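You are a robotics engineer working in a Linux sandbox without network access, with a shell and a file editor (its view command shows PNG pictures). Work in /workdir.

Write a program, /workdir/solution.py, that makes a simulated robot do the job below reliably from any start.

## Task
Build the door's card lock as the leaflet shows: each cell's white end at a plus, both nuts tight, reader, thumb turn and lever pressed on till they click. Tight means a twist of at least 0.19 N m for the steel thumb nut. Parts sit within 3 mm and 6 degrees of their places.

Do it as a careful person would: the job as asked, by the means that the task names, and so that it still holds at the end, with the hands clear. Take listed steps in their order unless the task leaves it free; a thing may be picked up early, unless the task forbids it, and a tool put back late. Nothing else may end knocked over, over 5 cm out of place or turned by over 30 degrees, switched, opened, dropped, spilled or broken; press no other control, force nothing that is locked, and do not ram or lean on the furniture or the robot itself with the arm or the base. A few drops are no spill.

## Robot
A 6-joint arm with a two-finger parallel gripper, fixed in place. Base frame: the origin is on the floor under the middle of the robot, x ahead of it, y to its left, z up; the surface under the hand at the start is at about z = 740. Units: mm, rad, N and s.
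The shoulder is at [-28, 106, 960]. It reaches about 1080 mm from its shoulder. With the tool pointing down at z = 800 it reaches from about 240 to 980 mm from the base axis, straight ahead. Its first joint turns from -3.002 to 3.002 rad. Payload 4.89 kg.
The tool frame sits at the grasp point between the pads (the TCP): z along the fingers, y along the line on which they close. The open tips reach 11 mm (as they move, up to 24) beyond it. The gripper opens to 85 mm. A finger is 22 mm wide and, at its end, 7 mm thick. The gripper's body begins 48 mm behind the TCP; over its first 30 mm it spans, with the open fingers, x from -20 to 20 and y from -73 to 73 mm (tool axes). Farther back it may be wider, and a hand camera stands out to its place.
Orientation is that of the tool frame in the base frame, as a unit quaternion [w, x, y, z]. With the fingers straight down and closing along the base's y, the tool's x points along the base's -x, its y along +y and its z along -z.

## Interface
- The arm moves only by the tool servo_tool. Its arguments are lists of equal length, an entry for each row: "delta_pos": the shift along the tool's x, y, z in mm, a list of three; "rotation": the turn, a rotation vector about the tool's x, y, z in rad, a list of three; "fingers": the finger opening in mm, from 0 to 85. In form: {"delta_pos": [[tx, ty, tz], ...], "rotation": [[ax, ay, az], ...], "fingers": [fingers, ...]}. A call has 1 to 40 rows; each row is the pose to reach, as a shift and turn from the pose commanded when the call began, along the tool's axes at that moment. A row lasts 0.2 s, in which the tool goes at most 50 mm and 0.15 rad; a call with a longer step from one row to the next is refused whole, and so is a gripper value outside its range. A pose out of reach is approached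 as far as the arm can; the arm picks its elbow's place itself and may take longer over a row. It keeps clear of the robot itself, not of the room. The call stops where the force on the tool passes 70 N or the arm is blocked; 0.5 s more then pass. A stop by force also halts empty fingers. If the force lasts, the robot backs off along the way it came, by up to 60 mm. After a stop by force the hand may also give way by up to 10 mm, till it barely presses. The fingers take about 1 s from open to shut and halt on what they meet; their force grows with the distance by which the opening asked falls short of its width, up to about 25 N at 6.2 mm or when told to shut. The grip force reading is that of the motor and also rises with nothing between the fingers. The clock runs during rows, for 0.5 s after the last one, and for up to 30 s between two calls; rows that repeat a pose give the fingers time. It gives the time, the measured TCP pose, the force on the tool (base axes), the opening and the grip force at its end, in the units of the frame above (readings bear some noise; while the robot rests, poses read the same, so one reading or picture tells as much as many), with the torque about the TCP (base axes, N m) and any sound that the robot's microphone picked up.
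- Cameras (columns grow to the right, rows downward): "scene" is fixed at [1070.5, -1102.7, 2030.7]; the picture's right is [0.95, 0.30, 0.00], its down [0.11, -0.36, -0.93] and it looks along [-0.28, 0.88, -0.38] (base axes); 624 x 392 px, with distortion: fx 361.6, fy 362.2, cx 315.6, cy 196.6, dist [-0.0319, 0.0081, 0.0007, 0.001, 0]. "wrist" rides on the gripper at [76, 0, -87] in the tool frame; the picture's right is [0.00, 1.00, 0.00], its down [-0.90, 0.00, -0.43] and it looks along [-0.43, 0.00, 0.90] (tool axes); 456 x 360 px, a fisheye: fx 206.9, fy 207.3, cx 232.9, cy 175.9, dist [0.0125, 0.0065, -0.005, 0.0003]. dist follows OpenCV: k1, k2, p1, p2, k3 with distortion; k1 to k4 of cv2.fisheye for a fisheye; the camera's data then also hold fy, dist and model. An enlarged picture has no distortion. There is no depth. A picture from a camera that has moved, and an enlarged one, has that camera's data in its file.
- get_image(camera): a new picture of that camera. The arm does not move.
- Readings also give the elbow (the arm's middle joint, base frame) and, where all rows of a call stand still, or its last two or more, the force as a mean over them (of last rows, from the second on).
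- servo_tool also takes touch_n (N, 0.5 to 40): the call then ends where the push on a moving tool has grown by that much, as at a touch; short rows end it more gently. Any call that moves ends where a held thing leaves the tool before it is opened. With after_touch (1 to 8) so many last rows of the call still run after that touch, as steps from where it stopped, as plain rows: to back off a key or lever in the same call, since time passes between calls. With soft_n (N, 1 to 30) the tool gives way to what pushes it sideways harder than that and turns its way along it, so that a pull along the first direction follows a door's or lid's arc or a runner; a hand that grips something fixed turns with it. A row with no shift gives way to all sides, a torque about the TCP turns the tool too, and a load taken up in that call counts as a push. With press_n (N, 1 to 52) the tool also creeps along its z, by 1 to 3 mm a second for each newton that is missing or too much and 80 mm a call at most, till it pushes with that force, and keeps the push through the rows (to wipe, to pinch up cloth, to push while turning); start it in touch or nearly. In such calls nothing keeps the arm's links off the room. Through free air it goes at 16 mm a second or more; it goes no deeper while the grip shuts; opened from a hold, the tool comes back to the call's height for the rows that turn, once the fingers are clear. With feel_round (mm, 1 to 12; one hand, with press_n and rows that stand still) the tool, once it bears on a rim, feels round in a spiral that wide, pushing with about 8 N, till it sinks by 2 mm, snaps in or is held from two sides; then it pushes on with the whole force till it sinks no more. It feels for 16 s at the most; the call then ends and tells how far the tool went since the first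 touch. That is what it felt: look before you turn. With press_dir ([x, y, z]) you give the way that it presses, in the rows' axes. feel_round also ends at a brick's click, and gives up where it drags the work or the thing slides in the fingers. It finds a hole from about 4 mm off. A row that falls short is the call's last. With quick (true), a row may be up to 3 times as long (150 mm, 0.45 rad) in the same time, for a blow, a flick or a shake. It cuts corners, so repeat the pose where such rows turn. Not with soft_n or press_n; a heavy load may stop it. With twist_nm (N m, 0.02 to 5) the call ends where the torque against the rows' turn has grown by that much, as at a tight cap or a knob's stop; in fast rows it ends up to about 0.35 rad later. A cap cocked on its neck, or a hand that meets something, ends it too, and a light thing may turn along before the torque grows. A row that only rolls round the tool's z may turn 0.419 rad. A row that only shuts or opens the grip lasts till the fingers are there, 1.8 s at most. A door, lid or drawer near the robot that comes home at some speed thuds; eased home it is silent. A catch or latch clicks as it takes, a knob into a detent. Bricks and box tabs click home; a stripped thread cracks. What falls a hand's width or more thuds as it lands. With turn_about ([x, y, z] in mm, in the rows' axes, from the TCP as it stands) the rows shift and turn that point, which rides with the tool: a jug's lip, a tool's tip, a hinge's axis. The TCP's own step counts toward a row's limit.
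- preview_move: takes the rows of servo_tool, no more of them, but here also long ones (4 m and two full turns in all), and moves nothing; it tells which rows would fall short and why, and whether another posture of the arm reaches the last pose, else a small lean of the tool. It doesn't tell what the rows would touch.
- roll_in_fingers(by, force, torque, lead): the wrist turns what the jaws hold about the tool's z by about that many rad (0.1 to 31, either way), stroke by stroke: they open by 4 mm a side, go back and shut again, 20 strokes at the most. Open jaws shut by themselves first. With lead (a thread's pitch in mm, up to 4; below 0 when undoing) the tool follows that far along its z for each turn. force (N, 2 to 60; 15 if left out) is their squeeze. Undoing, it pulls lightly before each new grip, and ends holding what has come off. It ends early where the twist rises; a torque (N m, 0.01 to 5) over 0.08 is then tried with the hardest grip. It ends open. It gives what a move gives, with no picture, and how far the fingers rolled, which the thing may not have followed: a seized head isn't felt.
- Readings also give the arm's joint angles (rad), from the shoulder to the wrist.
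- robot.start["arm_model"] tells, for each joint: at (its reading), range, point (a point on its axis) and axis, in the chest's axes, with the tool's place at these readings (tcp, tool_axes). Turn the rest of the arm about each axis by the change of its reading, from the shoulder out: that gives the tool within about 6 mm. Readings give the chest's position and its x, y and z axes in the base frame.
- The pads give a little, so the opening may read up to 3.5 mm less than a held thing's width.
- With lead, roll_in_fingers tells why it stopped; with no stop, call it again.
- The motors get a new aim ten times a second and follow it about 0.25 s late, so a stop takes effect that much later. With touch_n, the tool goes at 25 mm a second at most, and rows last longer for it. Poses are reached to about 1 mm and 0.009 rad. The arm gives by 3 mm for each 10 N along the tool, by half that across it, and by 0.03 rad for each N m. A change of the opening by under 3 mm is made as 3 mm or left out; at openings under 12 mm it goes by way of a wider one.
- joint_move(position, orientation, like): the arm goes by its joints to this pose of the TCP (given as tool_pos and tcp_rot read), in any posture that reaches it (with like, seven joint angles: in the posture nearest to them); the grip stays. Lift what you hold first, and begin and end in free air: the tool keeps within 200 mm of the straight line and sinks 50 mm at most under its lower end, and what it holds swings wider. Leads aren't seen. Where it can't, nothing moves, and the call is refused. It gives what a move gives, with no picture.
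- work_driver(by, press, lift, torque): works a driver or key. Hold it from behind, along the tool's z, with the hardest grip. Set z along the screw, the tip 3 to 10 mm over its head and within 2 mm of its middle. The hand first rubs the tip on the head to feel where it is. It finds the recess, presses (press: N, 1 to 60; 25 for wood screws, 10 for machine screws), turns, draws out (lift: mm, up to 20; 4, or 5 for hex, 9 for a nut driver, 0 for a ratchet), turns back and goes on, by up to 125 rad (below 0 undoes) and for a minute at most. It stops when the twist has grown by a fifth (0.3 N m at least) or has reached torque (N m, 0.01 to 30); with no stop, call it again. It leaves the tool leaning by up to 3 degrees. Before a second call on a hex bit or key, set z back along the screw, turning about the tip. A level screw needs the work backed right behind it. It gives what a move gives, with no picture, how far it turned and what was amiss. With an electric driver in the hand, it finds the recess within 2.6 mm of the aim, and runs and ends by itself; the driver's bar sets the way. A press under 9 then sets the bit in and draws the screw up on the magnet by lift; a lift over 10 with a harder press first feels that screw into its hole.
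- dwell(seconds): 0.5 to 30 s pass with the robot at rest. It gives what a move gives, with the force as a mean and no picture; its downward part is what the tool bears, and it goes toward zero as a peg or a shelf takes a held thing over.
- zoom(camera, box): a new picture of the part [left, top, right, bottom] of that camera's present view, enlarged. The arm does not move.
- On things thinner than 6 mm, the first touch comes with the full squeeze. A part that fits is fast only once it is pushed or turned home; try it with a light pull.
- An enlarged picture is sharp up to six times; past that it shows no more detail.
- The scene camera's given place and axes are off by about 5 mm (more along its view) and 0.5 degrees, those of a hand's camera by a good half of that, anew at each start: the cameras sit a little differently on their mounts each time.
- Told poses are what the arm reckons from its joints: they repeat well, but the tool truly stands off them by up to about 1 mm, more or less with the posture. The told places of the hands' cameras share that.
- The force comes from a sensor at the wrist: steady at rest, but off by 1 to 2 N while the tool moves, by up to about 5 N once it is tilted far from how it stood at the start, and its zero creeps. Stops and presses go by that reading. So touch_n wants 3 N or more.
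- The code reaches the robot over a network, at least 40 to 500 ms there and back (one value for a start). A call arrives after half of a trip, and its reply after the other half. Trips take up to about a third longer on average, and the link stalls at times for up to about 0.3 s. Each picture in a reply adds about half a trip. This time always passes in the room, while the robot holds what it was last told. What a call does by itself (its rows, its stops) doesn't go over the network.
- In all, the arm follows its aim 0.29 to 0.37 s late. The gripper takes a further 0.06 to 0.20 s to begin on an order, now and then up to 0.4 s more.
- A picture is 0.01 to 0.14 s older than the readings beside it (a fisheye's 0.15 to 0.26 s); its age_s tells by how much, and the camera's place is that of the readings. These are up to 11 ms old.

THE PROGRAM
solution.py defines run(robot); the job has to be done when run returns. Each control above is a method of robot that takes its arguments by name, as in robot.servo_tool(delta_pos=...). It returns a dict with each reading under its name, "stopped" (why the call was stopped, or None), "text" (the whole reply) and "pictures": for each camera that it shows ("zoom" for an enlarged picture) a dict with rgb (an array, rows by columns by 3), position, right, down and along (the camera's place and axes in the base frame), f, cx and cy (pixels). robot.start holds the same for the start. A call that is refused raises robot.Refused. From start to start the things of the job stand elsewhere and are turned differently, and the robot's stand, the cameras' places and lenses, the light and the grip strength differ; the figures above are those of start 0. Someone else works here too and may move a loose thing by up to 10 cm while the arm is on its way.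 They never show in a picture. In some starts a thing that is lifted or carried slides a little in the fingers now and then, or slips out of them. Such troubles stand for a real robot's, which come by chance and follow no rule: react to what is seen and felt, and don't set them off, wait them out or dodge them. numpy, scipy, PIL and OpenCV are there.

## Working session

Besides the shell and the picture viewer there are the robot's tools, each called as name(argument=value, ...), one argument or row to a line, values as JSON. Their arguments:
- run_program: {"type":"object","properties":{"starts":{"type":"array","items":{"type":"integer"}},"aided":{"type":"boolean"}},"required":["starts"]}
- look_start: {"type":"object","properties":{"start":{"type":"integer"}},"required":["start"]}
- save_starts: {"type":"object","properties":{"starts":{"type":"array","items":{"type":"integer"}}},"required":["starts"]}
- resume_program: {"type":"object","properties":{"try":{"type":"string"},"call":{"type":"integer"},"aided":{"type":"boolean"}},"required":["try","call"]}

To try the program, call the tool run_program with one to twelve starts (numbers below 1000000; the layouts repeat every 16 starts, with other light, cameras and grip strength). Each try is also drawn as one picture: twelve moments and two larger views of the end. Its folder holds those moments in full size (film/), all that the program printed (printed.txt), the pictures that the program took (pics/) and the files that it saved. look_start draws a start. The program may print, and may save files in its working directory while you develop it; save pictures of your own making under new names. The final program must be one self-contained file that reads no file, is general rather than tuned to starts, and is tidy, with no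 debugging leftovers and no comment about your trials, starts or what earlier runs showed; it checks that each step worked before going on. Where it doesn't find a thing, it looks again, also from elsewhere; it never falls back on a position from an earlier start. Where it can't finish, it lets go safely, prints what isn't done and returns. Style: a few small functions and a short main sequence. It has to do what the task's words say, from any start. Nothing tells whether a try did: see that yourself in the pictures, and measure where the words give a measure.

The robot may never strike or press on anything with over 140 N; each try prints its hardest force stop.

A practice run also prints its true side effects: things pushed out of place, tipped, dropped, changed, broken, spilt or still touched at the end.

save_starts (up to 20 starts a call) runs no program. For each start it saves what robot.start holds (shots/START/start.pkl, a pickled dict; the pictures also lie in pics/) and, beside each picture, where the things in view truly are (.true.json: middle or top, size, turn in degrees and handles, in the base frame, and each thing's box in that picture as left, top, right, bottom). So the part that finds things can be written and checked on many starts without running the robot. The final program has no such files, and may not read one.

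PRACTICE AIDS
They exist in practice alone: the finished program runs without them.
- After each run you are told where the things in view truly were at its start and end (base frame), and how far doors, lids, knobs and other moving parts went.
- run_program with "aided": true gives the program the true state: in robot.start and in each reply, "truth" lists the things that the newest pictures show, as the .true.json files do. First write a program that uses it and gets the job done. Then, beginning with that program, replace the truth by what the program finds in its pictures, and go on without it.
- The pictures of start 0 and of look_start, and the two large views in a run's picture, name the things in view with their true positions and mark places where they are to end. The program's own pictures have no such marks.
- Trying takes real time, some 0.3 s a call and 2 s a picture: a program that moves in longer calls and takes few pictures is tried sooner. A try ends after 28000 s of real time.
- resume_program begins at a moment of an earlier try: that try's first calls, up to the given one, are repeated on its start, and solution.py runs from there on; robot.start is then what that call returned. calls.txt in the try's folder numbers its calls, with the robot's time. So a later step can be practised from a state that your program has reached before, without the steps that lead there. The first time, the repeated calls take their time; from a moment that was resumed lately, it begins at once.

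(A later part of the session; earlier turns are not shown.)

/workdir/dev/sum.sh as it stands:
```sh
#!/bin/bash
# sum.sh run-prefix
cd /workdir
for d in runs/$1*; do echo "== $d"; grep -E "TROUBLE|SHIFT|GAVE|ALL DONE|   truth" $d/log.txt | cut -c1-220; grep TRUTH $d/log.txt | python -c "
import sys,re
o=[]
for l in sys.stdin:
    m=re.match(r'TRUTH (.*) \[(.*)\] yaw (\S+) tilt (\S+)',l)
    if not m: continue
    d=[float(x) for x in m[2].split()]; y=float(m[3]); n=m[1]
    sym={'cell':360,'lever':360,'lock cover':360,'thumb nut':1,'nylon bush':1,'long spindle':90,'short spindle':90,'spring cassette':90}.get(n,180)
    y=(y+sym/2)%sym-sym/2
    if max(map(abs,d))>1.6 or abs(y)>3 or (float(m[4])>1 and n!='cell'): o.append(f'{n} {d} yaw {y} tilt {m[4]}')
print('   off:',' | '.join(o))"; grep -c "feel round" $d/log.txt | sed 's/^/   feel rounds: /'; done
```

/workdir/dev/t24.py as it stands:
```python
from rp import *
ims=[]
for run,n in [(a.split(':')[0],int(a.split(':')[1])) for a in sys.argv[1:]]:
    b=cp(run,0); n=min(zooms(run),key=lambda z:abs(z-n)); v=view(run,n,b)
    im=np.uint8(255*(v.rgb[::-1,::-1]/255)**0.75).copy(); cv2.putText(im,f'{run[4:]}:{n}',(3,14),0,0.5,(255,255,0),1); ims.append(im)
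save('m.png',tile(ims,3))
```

```bash
cd /workdir; ls runs | tail -20; dev/sum.sh 030
```

```text
024_start3
024_start6
024_start7
025_start5
026_start5
027_start5
028_start0
028_start1
028_start4
028_start5
029_start0
029_start1
029_start4
029_start5
030_start10
030_start11
030_start12
030_start6
030_start8
030_start9
== runs/030_start10
TROUBLE stopped in row 15: the held thing left the tool; the commanded pose is now the measured one call 121
   truth [([-65.0, -84.0, -22.0], -7, 90)]
SHIFT cell holder [-328.56 -102.71  -50.01]
SHIFT cell holder [-297.96 -139.3   -50.02]
SHIFT cell [-258.62  -96.07  -50.01]
SHIFT cell [-258.13  -76.24  -50.01]
TROUBLE stopped in row 9: the force on the tool passed its limit at 73 N (the readings are from after the stop); the commanded pose is now the measured one call 464
   truth [([270.0, -8.0, 31.0], 0, 22)]
TROUBLE the fingers met something beside the lever call 480
   truth [([250.0, -173.0, -38.0], -9, 14)]
TROUBLE the fingers met something beside the lever call 492
   truth [([250.0, -173.0, -38.0], -9, 14)]
ALL DONE 1819.80 518
   off: 
   feel rounds: 0
== runs/030_start11
TROUBLE stopped in row 25: the held thing left the tool; the commanded pose is now the measured one call 217
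   truth [([-101.0, 0.0, 3.0], -90, 9), ([-120.0, 0.0, 3.0], 89, 9), ([-84.0, 0.0, 3.0], 90, 132), ([-66.0, -83.0, -43.0], -90, 7)]
SHIFT cell [-242.42 -130.56  -49.95]
TROUBLE stopped in row 8: the held thing left the tool; the commanded pose is now the measured one call 260
   truth [([-101.0, 0.0, 3.0], -90, 9), ([-120.0, 0.0, 3.0], 89, 9), ([-84.0, 0.0, 3.0], 90, 132), ([-205.0, -125.0, -43.0], -89, 48)]
TROUBLE the arm cannot get there call 428
   truth [([56.0, -51.0, 49.0], 0, 0)]
TROUBLE the lever does not click call 447
   truth [([56.0, -51.0, 49.0], 0, 0)]
TROUBLE the arm cannot get there call 475
   truth [([56.0, -51.0, 49.0], 0, 0)]
ALL DONE 1808.20 496
   off: 
   feel rounds: 2
== runs/030_start12
TROUBLE the cell does not go into its place call 244
   truth [([-102.0, 0.0, 7.0], -91, 5), ([-84.0, -0.0, 12.0], 89, 2), ([-119.0, 0.0, 3.0], 90, 9), ([-228.0, 60.0, -41.0], 84, 5)]
TROUBLE stopped in row 12: the held thing left the tool; the commanded pose is now the measured one call 394
   truth [([157.0, -114.0, -36.0], -26, 0)]
TROUBLE the arm cannot get there call 442
   truth []
TROUBLE the lever does not click call 461
   truth []
ALL DONE 1626.10 491
   off: 
   feel rounds: 3
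== runs/030_start6
TROUBLE the short spindle is not seen in the fingers call 70
   truth [([57.0, -0.0, 7.0], 90, 0), ([106.0, 26.0, 43.0], 93, 76)]
SHIFT short spindle [213.92 -70.14 -49.97]
TROUBLE the fingers met something beside the short spindle call 86
   truth [([57.0, -0.0, 7.0], 90, 0), ([198.0, -114.0, -47.0], 181, 90)]
SHIFT short spindle [ 330.39 -132.48  -49.96]
TROUBLE the short spindle is not in the fingers call 99
   truth [([57.0, -0.0, 7.0], 90, 0), ([212.0, -113.0, -47.0], 98, 90)]
SHIFT short spindle [ 132.43 -115.57  -49.98]
TROUBLE the short spindle is not in the fingers call 113
   truth [([57.0, -0.0, 7.0], 90, 0), ([204.0, -90.0, -47.0], 270, 90)]
GAVE UP the arm cannot get there
   off: 
   feel rounds: 0
== runs/030_start8
SHIFT cell [-256.99 -116.66  -49.93]
TROUBLE stopped in row 10: the held thing left the tool; the commanded pose is now the measured one call 379
   truth [([246.0, -88.0, 58.0], 2, 44)]
TROUBLE the lever was not found call 454
   truth [([258.0, -94.0, -19.0], -85, 90)]
SHIFT lever [ 104.87 -153.9   -50.04]
SHIFT lever [  -5.89 -182.5   -50.01]
SHIFT lever [-103.3  -192.34  -49.98]
SHIFT lever [-172.09 -191.6   -49.96]
SHIFT lever [-172.09 -191.6   -49.96]
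SHIFT lever [-283.81 -117.35  -49.92]
TROUBLE the arm cannot get there call 597
   truth [([55.0, -51.0, 50.0], 0, 0)]
TROUBLE the lever does not click call 614
   truth [([55.0, -51.0, 50.0], 0, 0)]
TROUBLE the arm cannot get there call 642
   truth [([55.0, -51.0, 50.0], 0, 0)]
TROUBLE the lever does not click call 659
   truth [([55.0, -51.0, 50.0], 0, 0)]
GAVE UP the lever could not be fitted
   off: 
   feel rounds: 1
== runs/030_start9
TROUBLE stopped in row 21: the held thing left the tool; the commanded pose is now the measured one call 184
   truth [([-175.0, -88.0, -43.0], -28, 17), ([-310.0, 115.0, -43.0], 74, 0), ([-321.0, -66.0, -43.0], 20, 0), ([-120.0, 0.0, 3.0], 90, 81)]
ALL DONE 1259.80 385
   off: 
   feel rounds: 3
```

```bash
cd /workdir; grep -v resid runs/030_start12/log.txt | awk '/CHECKPOINT 6/,/CHECKPOINT 11/' | cut -c1-200
```

```text
CHECKPOINT 6 call 159
inspect cell 0.84 0.88 [-0.52  0.76  2.68]
grasp [ 0.   -0.   25.94] width 50.20 lean 0.01 then 0.00 rest 0.00 cost 0.00 open 59
pregrasp cell 0.89 [-0.25  0.07  0.67] z 4.04 tilt 0.30
   grip 50.40 50.20 [0.1, -0.3, 0.0] [-0.11 -0.26  0.07]
   hold 0.95 [-0.56 -0.34 -0.08] [-0.08 -0.16 -0.41] 50.40
   hold 0.97 [ 0.06 -0.04  0.03] [-0.01  0.02 -0.01] 50.40
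   drift 0.64 [ 0.13 -0.35  0.28] -0.08
   miss [0.54 0.11 9.89] [ 0.07 -0.01 -0.14] [0.2, 0.0, 0.0] 476.50
   miss [0.21 0.09 2.49] [ 0.03  0.09 -0.14] [0.5, 0.2, 1.1] 478.90
   miss [0.21 0.09 2.49] [ 0.03  0.09 -0.14] [0.5, 0.2, 1.1] 478.90
   hold 0.92 [-0.12 -0.03  0.02] [-0.13 -0.04 -0.26] 50.40
   drift 0.45 [-0.24 -0.26 -0.12] -0.06
   height 3.00
   drift 0.80 [-0.17 -0.09 -0.02] -0.03
   verify 0.65 [-0.01 -0.41  0.91] [0.   0.47 0.38] 1.12
TRUTH cell [-0.2 -0.4  0.1] yaw 0 tilt 9
cpu 102.54 5374.71
CHECKPOINT 7 call 177
inspect cell 0.66 0.74 [-0.1   0.09  0.04]
   again 0.66 0.74 [-0.1   0.09  0.04]
grasp [ 4.21 -0.   26.79] width 50.20 lean 0.12 then 0.12 rest 0.00 cost 1.20 open 59
pregrasp cell 0.92 [0.02 0.01 0.01] z 0.03 tilt 0.12
   grip 50.40 50.20 [-0.6, 0.7, 0.3] [-0.57 -0.21  0.3 ]
   hold 0.81 [ 0.03 -0.44  0.13] [-0.18 -0.01 -0.13] 50.40
   hold 0.88 [0.53 0.11 0.3 ] [-0.04  0.12 -0.16] 50.40
   drift 0.83 [ 0.32 -0.34  0.11] -0.08
   miss [ 0.76 -0.07 10.32] [-0.13 -0.06 -0.16] [0.0, 0.2, 0.2] 522.10
   miss [ 0.68 -0.14  2.22] [-0.13 -0.06 -0.16] [0.0, 0.8, 1.1] 524.50
   miss [ 0.68 -0.14  2.22] [-0.13 -0.06 -0.16] [0.0, 0.8, 1.1] 524.50
   hold 0.66 [0.03 0.01 0.1 ] [-0.25 -0.01 -0.57] 50.40
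   drift 0.77 [ 0.41 -0.56  0.16] -0.13
   height 2.13
   drift 0.78 [ 0.24 -0.   -0.16] 0.02
   verify 0.87 [ 0.59 -0.9   0.97] [0.   0.84 0.17] 1.34
TRUTH cell [ 0.2 -0.5  0.1] yaw 0 tilt 8
cpu 110.29 5413.53
CHECKPOINT 8 call 195
inspect cell 0.67 0.74 [-0.07 -0.03  0.05]
   again 0.67 0.74 [-0.07 -0.03  0.05]
grasp [ 2.29 -0.   26.85] width 50.20 lean 0.12 then 0.12 rest 0.00 cost 2.10 open 59
pregrasp cell 0.80 [-0.05 -0.29  0.08] z 0.11 tilt 0.00
   grip 50.40 50.20 [0.3, -0.2, 0.0] [ 0.24 -0.03 -0.59]
   hold 0.76 [-0.21 -0.48  0.04] [-0.14 -0.07  0.14] 50.40
   hold 0.86 [0.9  0.18 0.36] [-0.26  0.26 -0.2 ] 50.40
   drift 0.60 [-0.13 -0.11 -0.33] -0.15
   miss [-0.42  0.08  9.87] [-0.17  0.09  0.13] [0.4, 0.4, 0.3] 573.10
   miss [-0.2   0.29  6.67] [-0.17  0.09  0.13] [0.2, 0.1, 0.3] 574.90
   miss [-0.2   0.29  6.67] [-0.17  0.09  0.13] [0.2, 0.1, 0.3] 574.90
   hold 0.86 [-0.06 -0.05  0.04] [-0.24 -0.02 -0.11] 50.40
   drift 0.56 [-0.32 -0.08 -0.17] -0.15
   height 6.61
   miss [-0.29  0.17  6.44] [-0.16  0.34  0.21] [0.2, 0.1, 0.3] 574.90
   miss [0.91 0.19 9.79] [0.33 0.04 0.23] [-0.7, -0.1, -0.6] 578.00
   miss [0.91 0.19 8.69] [0.33 0.04 0.23] [-0.2, 0.2, -0.3] 579.50
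   miss [0.91 0.19 8.69] [0.33 0.04 0.23] [-0.2, 0.2, -0.3] 579.50
   hold 0.89 [-0.07 -0.03  0.03] [-0.21 -0.03 -0.18] 50.40
   drift 0.64 [-0.27  0.12  0.02] -0.19
   height 8.61
   miss [0.57 0.32 8.45] [0.35 0.27 0.43] [-0.2, 0.2, -0.3] 579.50
   miss [-1.02  0.32  9.95] [ 0.35  0.24 -0.08] [-0.1, 0.2, -0.7] 582.80
   miss [-1.16  0.32  9.25] [ 0.35  0.24 -0.08] [-0.3, 0.2, 0.3] 584.00
   miss [-1.16  0.32  9.25] [ 0.35  0.24 -0.08] [-0.3, 0.2, 0.3] 584.00
   hold 0.91 [-0.02 -0.05  0.05] [-0.13 -0.01 -0.06] 50.40
   drift 0.56 [-0.33 -0.25  0.01] -0.21
   height 9.42
   miss [-0.83  0.27  9.21] [ 0.36  0.38 -0.02] [-0.3, 0.2, 0.3] 584.00
   miss [0.71 0.09 9.85] [-0.02  0.1  -0.11] [-0.4, 0.1, -0.3] 587.10
   miss [ 0.57 -0.16  5.85] [-0.08 -0.05 -0.11] [0.0, -0.2, 0.4] 588.90
   miss [ 0.57 -0.16  5.85] [-0.08 -0.05 -0.11] [0.0, -0.2, 0.4] 588.90
   hold 0.92 [-0.02 -0.04  0.04] [-0.14 -0.01 -0.07] 50.40
   drift 0.56 [-0.22  0.05 -0.28] -0.18
   height 6.17
   miss [ 0.29 -0.02  6.13] [-0.05  0.09 -0.09] [0.0, -0.2, 0.4] 588.90
   miss [ 0.46  0.41 10.03] [-0.03  0.35  0.  ] [-1.8, -1.9, 0.4] 592.00
   miss [ 0.3  -0.2   6.22] [0.01 0.25 0.01] [-0.2, -0.4, 0.5] 593.70
   miss [ 0.3  -0.2   6.22] [0.01 0.25 0.01] [-0.2, -0.4, 0.5] 593.70
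   hold 0.94 [ 0.01 -0.06  0.05] [-0.14 -0.   -0.09] 50.40
   drift 0.58 [-0.25  0.12 -0.21] -0.17
   height 6.28
   miss [ 0.24 -0.25  6.1 ] [0.01 0.39 0.08] [-0.2, -0.4, 0.5] 593.70
   miss [ 0.58 -0.29  9.31] [-0.08 -0.01  0.11] [-1.6, -1.4, -1.1] 596.90
   miss [ 0.21 -0.27  6.21] [-0.03 -0.12  0.11] [0.0, -0.3, 0.1] 598.60
   miss [ 0.21 -0.27  6.21] [-0.03 -0.12  0.11] [0.0, -0.3, 0.1] 598.60
   hold 0.93 [-0.01 -0.03  0.02] [-0.11 -0.01 -0.08] 50.40
   drift 0.61 [-0.25  0.08 -0.29] -0.19
   height 6.28
   miss [ 0.19 -0.26  6.27] [-0.02  0.01  0.2 ] [0.0, -0.3, 0.1] 598.60
   miss [-1.29 -0.18  9.77] [-0.02  0.01  0.2 ] [0.1, 0.5, -1.3] 601.90
   miss [-1.31 -0.13  6.16] [0.08 0.05 0.19] [-0.3, 0.2, 0.1] 603.70
   miss [-1.31 -0.13  6.16] [0.08 0.05 0.19] [-0.3, 0.2, 0.1] 603.70
   hold 0.95 [-0.04 -0.05  0.02] [-0.15 -0.02 -0.07] 50.40
   drift 0.47 [-0.29 -0.25 -0.35] -0.15
   height 6.30
   miss [-0.94 -0.13  6.19] [0.1  0.21 0.21] [-0.3, 0.2, 0.1] 603.70
   miss [ 0.6 -0.1 10.2] [ 0.04  0.05 -0.04] [-4.2, -3.7, -0.2] 606.80
   miss [0.73 0.03 6.3 ] [0.02 0.42 0.19] [-3.1, -3.4, 1.3] 608.50
   miss [0.73 0.03 6.3 ] [0.02 0.42 0.19] [-3.1, -3.4, 1.3] 608.50
   hold 0.95 [-0.01 -0.03  0.02] [-0.1  -0.   -0.08] 50.40
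   drift 0.59 [-0.52  0.14 -0.14] -0.19
   height 6.27
   miss [ 0.26 -0.19  6.04] [0.01 0.53 0.3 ] [-3.1, -3.4, 1.3] 608.50
   miss [-0.81 -0.45 10.66] [-0.09 -0.17 -0.28] [-0.1, 0.3, -0.6] 611.70
   miss [-0.88 -0.66  6.16] [-0.09 -0.17 -0.28] [-0.2, 0.9, 1.1] 613.50
   miss [-0.88 -0.66  6.16] [-0.09 -0.17 -0.28] [-0.2, 0.9, 1.1] 613.50
   hold 0.96 [-0.01 -0.03  0.02] [-0.08 -0.01 -0.04] 50.40
   drift 0.58 [-0.12 -0.2  -0.25] -0.24
   height 6.30
   miss [-0.62 -0.25  6.26] [-0.08 -0.09 -0.21] [-0.2, 0.9, 1.1] 613.50
TROUBLE the cell does not go into its place call 244
CHECKPOINT trouble244 call 244
   truth [([-102.0, 0.0, 7.0], -91, 5), ([-84.0, -0.0, 12.0], 89, 2), ([-119.0, 0.0, 3.0], 90, 9), ([-228.0, 60.0, -41.0], 84, 5)]
examine cell 0.77 [311.05 690.76 746.31] door [-358.37 -106.57  -43.3 ] tilt 0.47
grasp [ 0.   -0.   25.94] width 50.20 lean 0.00 then 0.00 rest 0.00 cost 0.00 open 59
pregrasp cell 0.84 [ 0.06 -0.03  0.03] z -0.18 tilt 0.11
   grip 50.40 50.20 [-0.8, 0.1, -0.1] [ 0.27 -0.01  0.06]
   hold 0.85 [-0.32 -0.43 -0.08] [ 0.2  -0.1  -0.22] 50.40
   hold 0.85 [0.95 0.17 0.25] [-0.23  0.28 -0.03] 50.40
   drift 0.75 [ 0.15 -0.5   0.27] -0.10
   miss [ 0.41 -1.09  9.19] [0.14 0.03 0.19] [0.6, 0.8, 0.2] 689.10
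   miss [ 0.34 -0.88  2.29] [0.14 0.03 0.19] [-0.8, 0.1, 0.4] 691.30
   miss [ 0.34 -0.88  2.29] [0.14 0.03 0.19] [-0.8, 0.1, 0.4] 691.30
   hold 0.67 [-0.21 -0.08  0.03] [-0.16 -0.06  0.59] 50.40
   drift 0.67 [-0.32  0.02 -0.39] -0.12
   height 3.08
   drift 0.71 [-0.08 -0.12  0.07] -0.02
   verify 0.61 [-0.05 -0.43  0.05] [0.   0.69 0.54] 0.35
TRUTH cell [ 0.6 -0.6  0.1] yaw 0 tilt 9
cpu 142.44 5600.16
CHECKPOINT 9 call 274
inspect cell 0.67 0.72 [-0.58 -0.54  2.5 ]
   again 0.67 0.72 [-0.58 -0.54  2.5 ]
grasp [ 0.   -0.   25.94] width 50.20 lean 0.11 then 0.00 rest 0.00 cost 0.00 open 57
pregrasp cell 0.77 [ 0.02 -0.37  0.22] z 2.55 tilt 6.32
   grip 50.40 50.20 [0.0, 0.4, 2.4] [ 0.08 -0.03 -0.48]
   hold 0.94 [-0.12 -0.31  0.09] [ 0.   -0.03 -0.49] 50.40
   hold 0.92 [ 0.02 -0.03  0.  ] [-0.05  0.    0.27] 50.40
   drift 0.82 [ 0.09 -0.26  0.44] -0.12
   miss [-0.4   0.11 10.24] [-0.2  -0.09  0.36] [0.0, 0.4, 0.5] 738.90
   miss [-0.34  0.04  1.54] [-0.2  -0.09  0.36] [0.2, 0.1, 0.9] 741.50
   miss [-0.34  0.04  1.54] [-0.2  -0.09  0.36] [0.2, 0.1, 0.9] 741.50
   hold 0.89 [-0.09 -0.07  0.1 ] [-0.2  -0.02 -0.31] 50.40
   drift 0.62 [-0.55  0.01  0.15] 0.01
   height 1.83
   drift 0.72 [-0.15  0.   -0.08] -0.04
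   verify 0.80 [-0.2  -0.45  1.09] [ 0.   -0.08  0.74] 1.13
TRUTH cell [-0.4  0.7  0.1] yaw 0 tilt 8
cpu 154.92 5650.53
CHECKPOINT 10 call 293
inspect lock cover 1.00 1.00 [0.01 0.04 0.05]
grasp [ 0.   0.  23.7] width 66 lean 0.00 then 0.00 rest 0.00 cost 0.00 open 75
pregrasp lock cover 1.00 [ 0.04  0.35 -0.19] z -0.14 tilt 0.09
   grip 65.90 66 [0.4, 0.4, 0.1] [ 0.58 -0.06 -0.04]
   hold 0.96 [-0.12  0.04  0.18] [-0.04 -0.   -0.11] 65.90
   hold 0.95 [ 0.03 -0.    0.05] [ 0.17  0.02 -0.01] 65.90
   drift 0.00 [0. 0. 0.] -0.00
   miss [-0.77  0.06 32.03] [-0.38  0.21  0.08] [-0.3, 0.0, -3.2] 775.30
   miss [-0.3  -0.06  0.13] [-0.34  0.11  0.08] [-0.4, -0.1, -2.6] 781.10
   miss [-0.3  -0.06  0.13] [-0.34  0.11  0.08] [-0.4, -0.1, -2.6] 781.10
   hold 0.87 [ 0.41  0.02 -0.03] [ 0.01  0.   -0.  ] 65.90
   drift 1.00 [ 0.   -0.08 -0.09] 0.03
   height 0.75
   drift 0.95 [-0.14  0.1  -0.3 ] 0.01
   verify 1.00 [-0.51  0.11  0.2 ] [-0.42 -0.06 -0.  ] 0.61
TRUTH lock cover [-0.1  0.4  0.9] yaw 0 tilt 0
cpu 160.95 5689.40
CHECKPOINT 11 call 310
```

```bash
cd /workdir; sed -n '196,275p' runs/030_start12/texts.txt | cut -c1-260; ls runs/030_start12 | head -40; cat runs/030_start12/printed.txt
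```

```text
196 servo_tool [] [526.0, 757.5, 913.7] [-0.1, -0.2, 0.4] [0.03, -0.01, 0.01] 57.2 
197 zoom [('camera', 'wrist')] None None None None 
198 servo_tool [] [475.0, 808.4, 789.5] [-0.1, -0.6, 0.2] [0.09, -0.01, -0.01] 60.0 
199 zoom [('camera', 'wrist')] None None None None 
200 servo_tool [] [475.0, 808.3, 781.5] [-0.3, -0.3, 0.0] [0.04, -0.03, -0.01] 60.0 
201 servo_tool [('touch_n', 5)] [474.9, 808.3, 766.3] [0.2, 0.1, 0.0] [-0.01, 0.04, 0.01] 60.0 
202 servo_tool [] [474.9, 808.3, 766.7] [0.3, -0.2, 0.0] [0.01, 0.05, 0.0] 50.4 
203 servo_tool [] [474.8, 808.4, 786.3] [0.1, 0.0, -0.5] [0.0, 0.02, -0.01] 50.4 
204 zoom [('camera', 'wrist')] None None None None 
205 servo_tool [] [483.5, 730.7, 792.5] [-0.7, -0.1, -0.4] [0.02, -0.1, -0.01] 50.4 
206 servo_tool [] [496.4, 611.7, 854.2] [-0.2, 0.2, -0.2] [-0.01, -0.02, 0.01] 50.4 
207 servo_tool [] [577.2, 575.0, 830.1] [-0.1, 0.3, -0.1] [-0.04, -0.02, 0.02] 50.4 
208 zoom [('camera', 'wrist')] None None None None 
209 servo_tool [] [576.2, 576.0, 822.7] [0.4, 0.4, 0.3] [-0.03, 0.07, 0.0] 50.4 
210 servo_tool [('touch_n', 4)] [576.2, 576.3, 819.5] [0.2, 0.1, 0.3] [-0.02, 0.04, 0.0] 50.4 stopped in row 5: the force on the tool changed by as much as was asked; the commanded pose now lies on the row's line, as far along as the tool got
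211 zoom [('camera', 'wrist')] None None None None 
212 servo_tool [] [576.2, 576.2, 823.5] [-0.6, 0.4, -0.6] [-0.05, -0.09, 0.0] 50.4 
213 servo_tool [] [577.1, 576.9, 822.9] [-0.7, -0.1, -0.6] [-0.04, 0.0, 0.01] 50.4 
214 servo_tool [('touch_n', 4)] [577.1, 576.9, 821.8] [-0.2, 0.2, -0.3] [-0.02, -0.03, 0.0] 50.4 stopped in row 4: the force on the tool changed by as much as was asked; the commanded pose now lies on the row's line, as far along as the tool got
215 zoom [('camera', 'wrist')] None None None None 
216 servo_tool [] [577.1, 576.9, 823.3] [-0.1, 0.5, -0.4] [-0.06, 0.0, -0.01] 50.4 
217 servo_tool [] [576.0, 575.8, 823.3] [-0.1, 0.2, -0.7] [-0.01, -0.04, 0.0] 50.4 
218 servo_tool [('touch_n', 4)] [575.9, 575.7, 822.6] [-0.3, 0.2, 0.3] [-0.03, -0.05, 0.02] 50.4 stopped in row 3: the force on the tool changed by as much as was asked; the commanded pose now lies on the row's line, as far along as the tool got
219 zoom [('camera', 'wrist')] None None None None 
220 servo_tool [] [576.0, 575.9, 823.4] [0.3, 0.5, -0.6] [-0.06, 0.04, 0.0] 50.4 
221 servo_tool [] [576.9, 576.7, 823.2] [-0.4, 0.1, -0.3] [-0.08, 0.0, -0.01] 50.4 
222 servo_tool [('touch_n', 4)] [576.9, 576.4, 819.2] [0.0, -0.2, 0.4] [-0.05, 0.02, 0.02] 50.4 stopped in row 6: the force on the tool changed by as much as was asked; the commanded pose now lies on the row's line, as far along as the tool got
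223 zoom [('camera', 'wrist')] None None None None 
224 servo_tool [] [576.6, 576.6, 823.5] [-0.5, 0.2, -0.2] [-0.01, -0.08, 0.01] 50.4 
225 servo_tool [] [576.8, 576.9, 823.1] [-1.8, -1.9, 0.4] [-0.11, 0.08, 0.05] 50.4 
226 servo_tool [('touch_n', 4)] [577.1, 576.3, 819.3] [-0.2, -0.4, 0.5] [-0.08, 0.11, 0.03] 50.4 stopped in row 6: the force on the tool changed by as much as was asked; the commanded pose now lies on the row's line, as far along as the tool got
227 zoom [('camera', 'wrist')] None None None None 
228 servo_tool [] [577.4, 576.7, 822.6] [-2.3, -1.6, -1.0] [-0.12, 0.02, 0.03] 50.4 
229 servo_tool [] [577.2, 576.4, 822.5] [-1.6, -1.4, -1.1] [0.03, -0.05, 0.04] 50.4 
230 servo_tool [('touch_n', 4)] [576.9, 576.1, 819.4] [0.0, -0.3, 0.1] [-0.01, -0.01, 0.02] 50.4 stopped in row 5: the force on the tool changed by as much as was asked; the commanded pose now lies on the row's line, as far along as the tool got
231 zoom [('camera', 'wrist')] None None None None 
232 servo_tool [] [576.8, 576.1, 823.6] [0.2, 0.5, -1.2] [-0.07, 0.01, -0.01] 50.4 
233 servo_tool [] [575.8, 575.1, 822.9] [0.1, 0.5, -1.3] [-0.08, 0.0, -0.02] 50.4 
234 servo_tool [('touch_n', 4)] [575.8, 575.1, 819.3] [-0.3, 0.2, 0.1] [-0.01, -0.06, 0.02] 50.4 stopped in row 6: the force on the tool changed by as much as was asked; the commanded pose now lies on the row's line, as far along as the tool got
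235 zoom [('camera', 'wrist')] None None None None 
236 servo_tool [] [576.6, 575.1, 823.5] [-0.3, 0.1, -1.1] [0.0, -0.05, 0.0] 50.4 
237 servo_tool [] [576.8, 576.2, 823.3] [-4.2, -3.7, -0.2] [-0.13, 0.06, 0.07] 50.4 
238 servo_tool [('touch_n', 4)] [576.9, 576.5, 819.4] [-3.1, -3.4, 1.3] [-0.1, 0.1, 0.07] 50.4 stopped in row 5: the force on the tool changed by as much as was asked; the commanded pose now lies on the row's line, as far along as the tool got
239 zoom [('camera', 'wrist')] None None None None 
240 servo_tool [] [577.1, 576.3, 822.2] [-2.6, -2.2, -1.9] [-0.2, 0.07, 0.06] 50.4 
241 servo_tool [] [576.1, 575.4, 824.0] [-0.1, 0.3, -0.6] [-0.02, -0.04, -0.01] 50.4 
242 servo_tool [('touch_n', 4)] [576.2, 575.2, 819.5] [-0.2, 0.9, 1.1] [-0.14, -0.02, 0.0] 50.4 stopped in row 6: the force on the tool changed by as much as was asked; the commanded pose now lies on the row's line, as far along as the tool got
243 zoom [('camera', 'wrist')] None None None None 
244 servo_tool [] [575.9, 575.2, 823.4] [0.2, 0.5, -0.5] [-0.07, 0.03, 0.0] 50.4 
245 servo_tool [] [575.9, 575.2, 823.4] [0.0, 0.9, -0.7] [-0.13, 0.0, -0.01] 50.4 
246 servo_tool [] [576.2, 575.4, 843.3] [-0.5, 0.0, -1.6] [0.0, -0.08, -0.02] 50.4 
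247 servo_tool [] [302.1, 682.0, 778.0] [0.1, -0.1, 0.2] [0.03, 0.02, 0.02] 50.4 
248 servo_tool [('touch_n', 4)] [302.1, 682.1, 773.8] [0.0, 0.1, 0.3] [-0.02, 0.02, 0.02] 50.4 stopped in row 5: the force on the tool changed by as much as was asked; the commanded pose now lies on the row's line, as far along as the tool got
249 servo_tool [] [302.1, 682.1, 773.8] [0.0, 0.7, 0.0] [-0.09, 0.01, 0.02] 56.0 
250 servo_tool [] [302.0, 682.2, 818.7] [-0.1, 0.5, -0.3] [-0.07, -0.01, 0.01] 56.0 
251 servo_tool [] [325.6, 790.5, 930.3] [-0.4, 0.2, -0.3] [-0.03, -0.08, 0.01] 56.0 
252 zoom [('camera', 'wrist')] None None None None 
253 servo_tool [] [315.9, 678.5, 930.2] [-0.5, 0.6, 0.3] [-0.06, -0.06, 0.0] 56.0 
254 zoom [('camera', 'wrist')] None None None None 
255 servo_tool [] [417.0, 725.8, 930.1] [-0.3, -0.1, -0.5] [0.01, -0.05, 0.0] 56.0 
256 zoom [('camera', 'wrist')] None None None None 
257 servo_tool [] [368.7, 710.0, 869.5] [0.2, -0.2, -0.4] [0.05, 0.01, 0.03] 59.3 
258 servo_tool [] [312.8, 691.9, 803.7] [0.0, -0.2, -0.6] [0.04, 0.01, 0.0] 59.3 
259 servo_tool [] [311.7, 691.9, 787.4] [0.2, 0.6, 0.2] [-0.07, 0.02, 0.01] 59.3 
260 zoom [('camera', 'wrist')] None None None None 
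261 servo_tool [] [311.4, 691.0, 779.6] [-0.2, 0.0, 0.0] [0.01, -0.02, 0.02] 59.3 
262 servo_tool [('touch_n', 5)] [311.3, 691.0, 765.1] [-0.9, 0.0, 0.3] [0.02, -0.14, 0.0] 59.3 
263 servo_tool [] [311.3, 691.0, 765.3] [-0.8, 0.1, -0.1] [-0.01, -0.12, 0.01] 50.4 
264 servo_tool [] [311.5, 690.8, 785.4] [-1.0, 0.6, -0.9] [-0.08, -0.14, -0.02] 50.4 
265 zoom [('camera', 'wrist')] None None None None 
266 servo_tool [] [437.8, 572.6, 797.6] [-0.2, 0.5, 0.1] [-0.08, -0.03, 0.0] 50.4 
267 servo_tool [] [581.6, 570.7, 828.0] [0.1, -0.4, 0.1] [0.05, 0.03, 0.0] 50.4 
268 zoom [('camera', 'wrist')] None None None None 
269 servo_tool [] [581.6, 571.1, 821.4] [0.6, 0.8, 0.2] [-0.11, 0.09, 0.01] 50.4 
270 servo_tool [('touch_n', 4)] [581.4, 571.2, 814.5] [-0.8, 0.1, 0.4] [0.01, -0.11, 0.01] 50.4 stopped in row 8: the force on the tool changed by as much as was asked; the commanded pose now lies on the row's line, as far along as the tool got
271 zoom [('camera', 'wrist')] None None None None 
272 servo_tool [] [581.4, 571.2, 814.5] [-0.5, 0.1, -0.2] [-0.01, -0.07, 0.0] 57.2 
273 servo_tool [] [581.3, 571.1, 859.4] [-0.5, 0.7, -0.6] [-0.1, -0.06, 0.0] 57.2 
274 zoom [('camera', 'wrist')] None None None None 
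275 servo_tool [] [465.2, 768.3, 913.4] [-0.3, -0.8, -0.6] [0.13, -0.05, 0.0] 57.2 
calls.txt
cp_0.pkl
cp_1.pkl
cp_10.pkl
cp_11.pkl
cp_12.pkl
cp_13.pkl
cp_14.pkl
cp_15.pkl
cp_16.pkl
cp_2.pkl
cp_3.pkl
cp_4.pkl
cp_5.pkl
cp_6.pkl
cp_7.pkl
cp_8.pkl
cp_9.pkl
cp_end.pkl
cp_trouble244.pkl
cp_trouble394.pkl
cp_trouble442.pkl
cp_trouble461.pkl
film
film.png
log.txt
pics
printed.txt
solution.py
texts.txt
cell: the cell does not go into its place
thumb turn: stopped in row 12: the held thing left the tool; the commanded pose is now the measured one
lever: the arm cannot get there
lever: the lever does not click
```

```bash
cd /workdir/dev; OMP_NUM_THREADS=1 python t24.py 030_start12:194 030_start12:203 030_start12:207 030_start12:210 030_start12:214 030_start12:243 030_start12:270 030_start12:274 030_start12:293
```

```text
(no output)
```

View /workdir/pics/m.png

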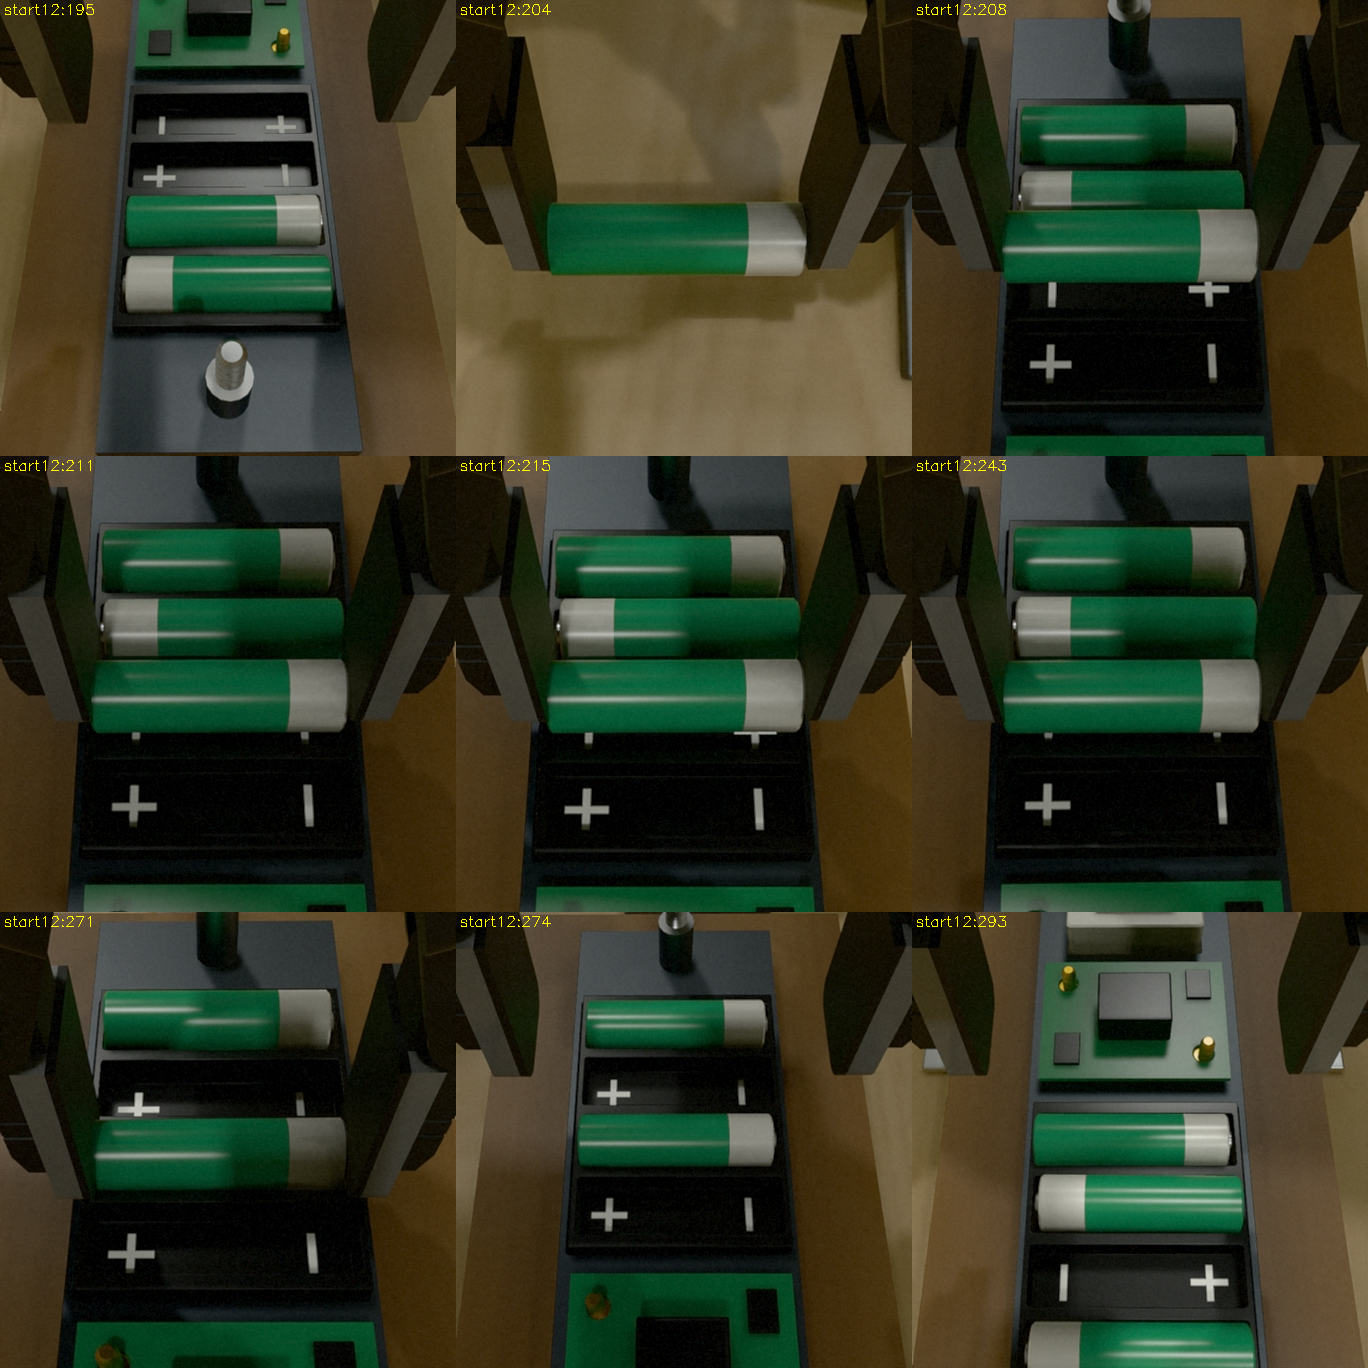

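```bash
cd /workdir; sed -n '416,450p' runs/030_start11/texts.txt | cut -c1-300; grep -v resid runs/030_start11/log.txt | awk '/CHECKPOINT 14/,/TROUBLE the lever does not/' | grep -E "CHECK|pressed|miss|height|verify|TRUTH|hold" | cut -c1-200
```

```text
416 servo_tool [] [970.2, 269.6, 807.0] [0.6, -0.5, 0.5] [0.12, 0.05, 0.09] 23.9 
417 servo_tool [] [970.3, 269.8, 826.9] [1.0, -1.3, -0.9] [0.23, 0.08, 0.09] 23.9 
418 zoom [('camera', 'wrist')] None None None None 
419 servo_tool [] [711.7, 434.6, 882.0] [1.5, -0.9, -1.3] [0.19, 0.14, 0.13] 23.9 
420 zoom [('camera', 'wrist')] None None None None 
421 servo_tool [] [711.9, 434.7, 874.8] [1.1, -1.0, -1.2] [0.2, 0.09, 0.14] 23.9 
422 servo_tool [('touch_n', 4)] [711.8, 434.3, 855.3] [0.5, -1.5, 0.9] [0.28, 0.09, 0.13] 23.9 stopped in row 16: the force on the tool changed by as much as was asked; the commanded pose now lies on the row's line, as far along as the tool got
423 zoom [('camera', 'wrist')] None None None None 
424 servo_tool [('touch_n', 14)] [711.7, 434.3, 855.2] [1.0, -1.4, 2.3] [0.23, 0.12, 0.13] 23.9 stopped in row 14: the force on the tool changed by as much as was asked; the commanded pose now lies on the row's line, as far along as the tool got
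425 servo_tool [('touch_n', 19)] [711.8, 434.4, 852.3] [-1.6, -1.5, 14.6] [0.17, 0.02, 0.1] 23.9 
426 servo_tool [('touch_n', 24)] [712.4, 435.2, 843.2] [-1.7, 0.4, 18.9] [0.28, 0.2, 0.1] 23.9 heard: snap
427 servo_tool [] [712.4, 435.2, 843.2] [0.9, -0.8, 0.3] [0.14, 0.1, 0.1] 29.9 
428 servo_tool [] [712.8, 435.3, 877.2] [0.7, -1.0, -0.7] [0.22, 0.04, 0.08] 29.9 
429 servo_tool [] [712.9, 435.3, 877.2] [0.7, -1.4, -0.4] [0.26, 0.04, 0.09] 36.4 
430 servo_tool [] [712.6, 435.3, 922.2] [0.4, -0.9, -0.2] [0.17, -0.01, 0.09] 36.4 
431 servo_tool [] [570.9, 386.8, 1010.5] [1.1, -0.5, -0.1] [0.11, 0.13, 0.07] 35.9 
432 zoom [('camera', 'wrist')] None None None None 
433 servo_tool [] [621.1, 283.6, 1010.8] [0.2, -0.1, -0.3] [0.01, 0.01, 0.07] 35.9 
434 zoom [('camera', 'wrist')] None None None None 
435 servo_tool [] [683.3, 377.9, 1010.6] [-0.3, -1.3, -0.6] [0.18, -0.08, 0.08] 35.9 
436 zoom [('camera', 'wrist')] None None None None 
437 servo_tool [] [698.4, 404.9, 962.7] [-0.1, -0.7, -0.5] [0.12, -0.06, 0.07] 33.3 
438 servo_tool [] [714.6, 436.1, 901.3] [0.6, -0.9, -0.2] [0.15, 0.03, 0.06] 33.3 
439 servo_tool [] [714.9, 437.1, 898.7] [0.5, -0.4, -0.6] [0.05, 0.04, 0.08] 33.3 
440 zoom [('camera', 'wrist')] None None None None 
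441 servo_tool [] [714.9, 437.1, 890.5] [0.0, -0.4, 0.0] [0.06, -0.04, 0.05] 33.3 
442 servo_tool [('touch_n', 5)] [714.9, 437.1, 857.2] [0.0, -0.4, -0.4] [0.07, -0.03, 0.07] 33.3 
443 servo_tool [] [714.7, 437.3, 857.3] [-1.2, 0.7, 0.4] [0.11, -0.01, 0.07] 23.9 
444 servo_tool [('touch_n', 14)] [714.7, 437.3, 857.2] [-0.1, -0.2, 0.6] [0.13, -0.02, 0.08] 23.9 stopped in row 13: the force on the tool changed by as much as was asked; the commanded pose now lies on the row's line, as far along as the tool got
445 servo_tool [('touch_n', 19)] [714.7, 437.4, 857.0] [-0.2, -0.4, 1.9] [0.1, -0.03, 0.09] 23.9 stopped in row 16: the force on the tool changed by as much as was asked; the commanded pose now lies on the row's line, as far along as the tool got
446 servo_tool [('touch_n', 24)] [715.3, 438.0, 851.9] [-3.2, -1.4, 14.6] [0.01, -0.02, 0.07] 23.9 
447 servo_tool [('touch_n', 4)] [715.4, 438.1, 851.9] [-1.0, -0.6, 4.5] [0.06, -0.07, 0.08] 23.9 
448 servo_tool [] [715.4, 438.1, 851.9] [-1.2, -0.4, 4.5] [0.02, -0.1, 0.07] 23.9 
449 servo_tool [] [715.2, 437.7, 870.5] [0.0, 0.0, -2.4] [0.05, -0.07, 0.07] 23.9 heard: pop
450 servo_tool [] [636.5, 334.1, 790.3] [-0.7, -0.1, -1.7] [0.07, -0.16, 0.06] 23.9 
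CHECKPOINT 14 call 367
   hold 0.93 [0.13 0.03 0.08] [ 0.04 -0.01 -0.2 ] 55.90
   hold 0.89 [ 0.02  0.03 -0.  ] [ 0.06 -0.06  0.02] 55.90
   miss [-0.47 -0.75  5.67] [ 0.02 -0.29  0.08] [-0.3, -0.2, 0.0] 1390.60
   miss [ 0.03 -0.72  1.47] [ 0.08 -0.14  0.08] [1.1, -1.0, 0.9] 1392.80
   miss [ 0.03 -0.72  1.47] [ 0.08 -0.14  0.08] [1.1, -1.0, 0.9] 1392.80
   hold 0.90 [-0.01  0.01  0.02] [ 0.01 -0.02  0.03] 55.90
   height 1.44
   pressed 14 1 831.00 [1.2, -0.6, 0.3]
   verify 0.99 [ 0.67 -0.45 -0.33] [ 0.05 -0.38  0.1 ] -0.05
TRUTH card reader [ 1.3 -0.4 -0.1] yaw 0 tilt 0
CHECKPOINT 15 call 386
   hold 0.84 [-0.16  0.13 -0.05] [ 0.47 -0.13 -0.11] 9.90
   hold 0.86 [-0.    0.04 -0.06] [0.06 0.04 0.02] 9.90
   miss [ 0.76 -0.11 16.79] [-0.21  0.05 -0.09] [0.2, -0.5, -1.0] 1437.10
   miss [0.42 0.1  1.49] [-0.21  0.05 -0.09] [0.9, -0.5, 0.6] 1440.70
   miss [0.42 0.1  1.49] [-0.21  0.05 -0.09] [0.9, -0.5, 0.6] 1440.70
   hold 0.82 [ 0.04 -0.03 -0.03] [-0.02 -0.01 -0.05] 9.90
   height 1.59
   pressed 14 0 851.80 [1.0, -0.2, 1.7]
   pressed 19 1 850.60 [0.9, 0.0, 1.2]
   verify 0.80 [0.33 0.09 0.98] [-0.42  0.11 -0.06] 1.10
TRUTH thumb turn [-0.1 -0.4  0.1] yaw -180 tilt 0
CHECKPOINT 16 call 405
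   hold 0.71 [-0.22  0.02 -0.03] [0.1  0.   0.17] 23.90
   hold 0.72 [-0.08 -0.06  0.02] [ 0.25  0.07 -0.07] 23.90
   miss [-0.16  0.18 20.47] [ 0.2  -0.32  0.13] [1.1, -1.0, -1.2] 1510.90
   miss [-0.05 -0.22  0.96] [ 0.14 -0.19  0.25] [0.5, -1.5, 0.9] 1515.00
   miss [-0.05 -0.22  0.96] [ 0.14 -0.19  0.25] [0.5, -1.5, 0.9] 1515.00
   hold 0.67 [-0.1   0.06  0.01] [-0.14  0.01  0.08] 23.90
   height 1.17
   pressed 14 0 855.20 [1.0, -1.4, 2.3]
   pressed 19 0 852.30 [-1.6, -1.5, 14.6]
   pressed 24 1 843.20 [-1.7, 0.4, 18.9]
CHECKPOINT trouble428 call 428
   pressed 14 0 857.20 [-0.1, -0.2, 0.6]
   pressed 19 0 857.00 [-0.2, -0.4, 1.9]
   pressed 24 0 851.90 [-3.2, -1.4, 14.6]
```

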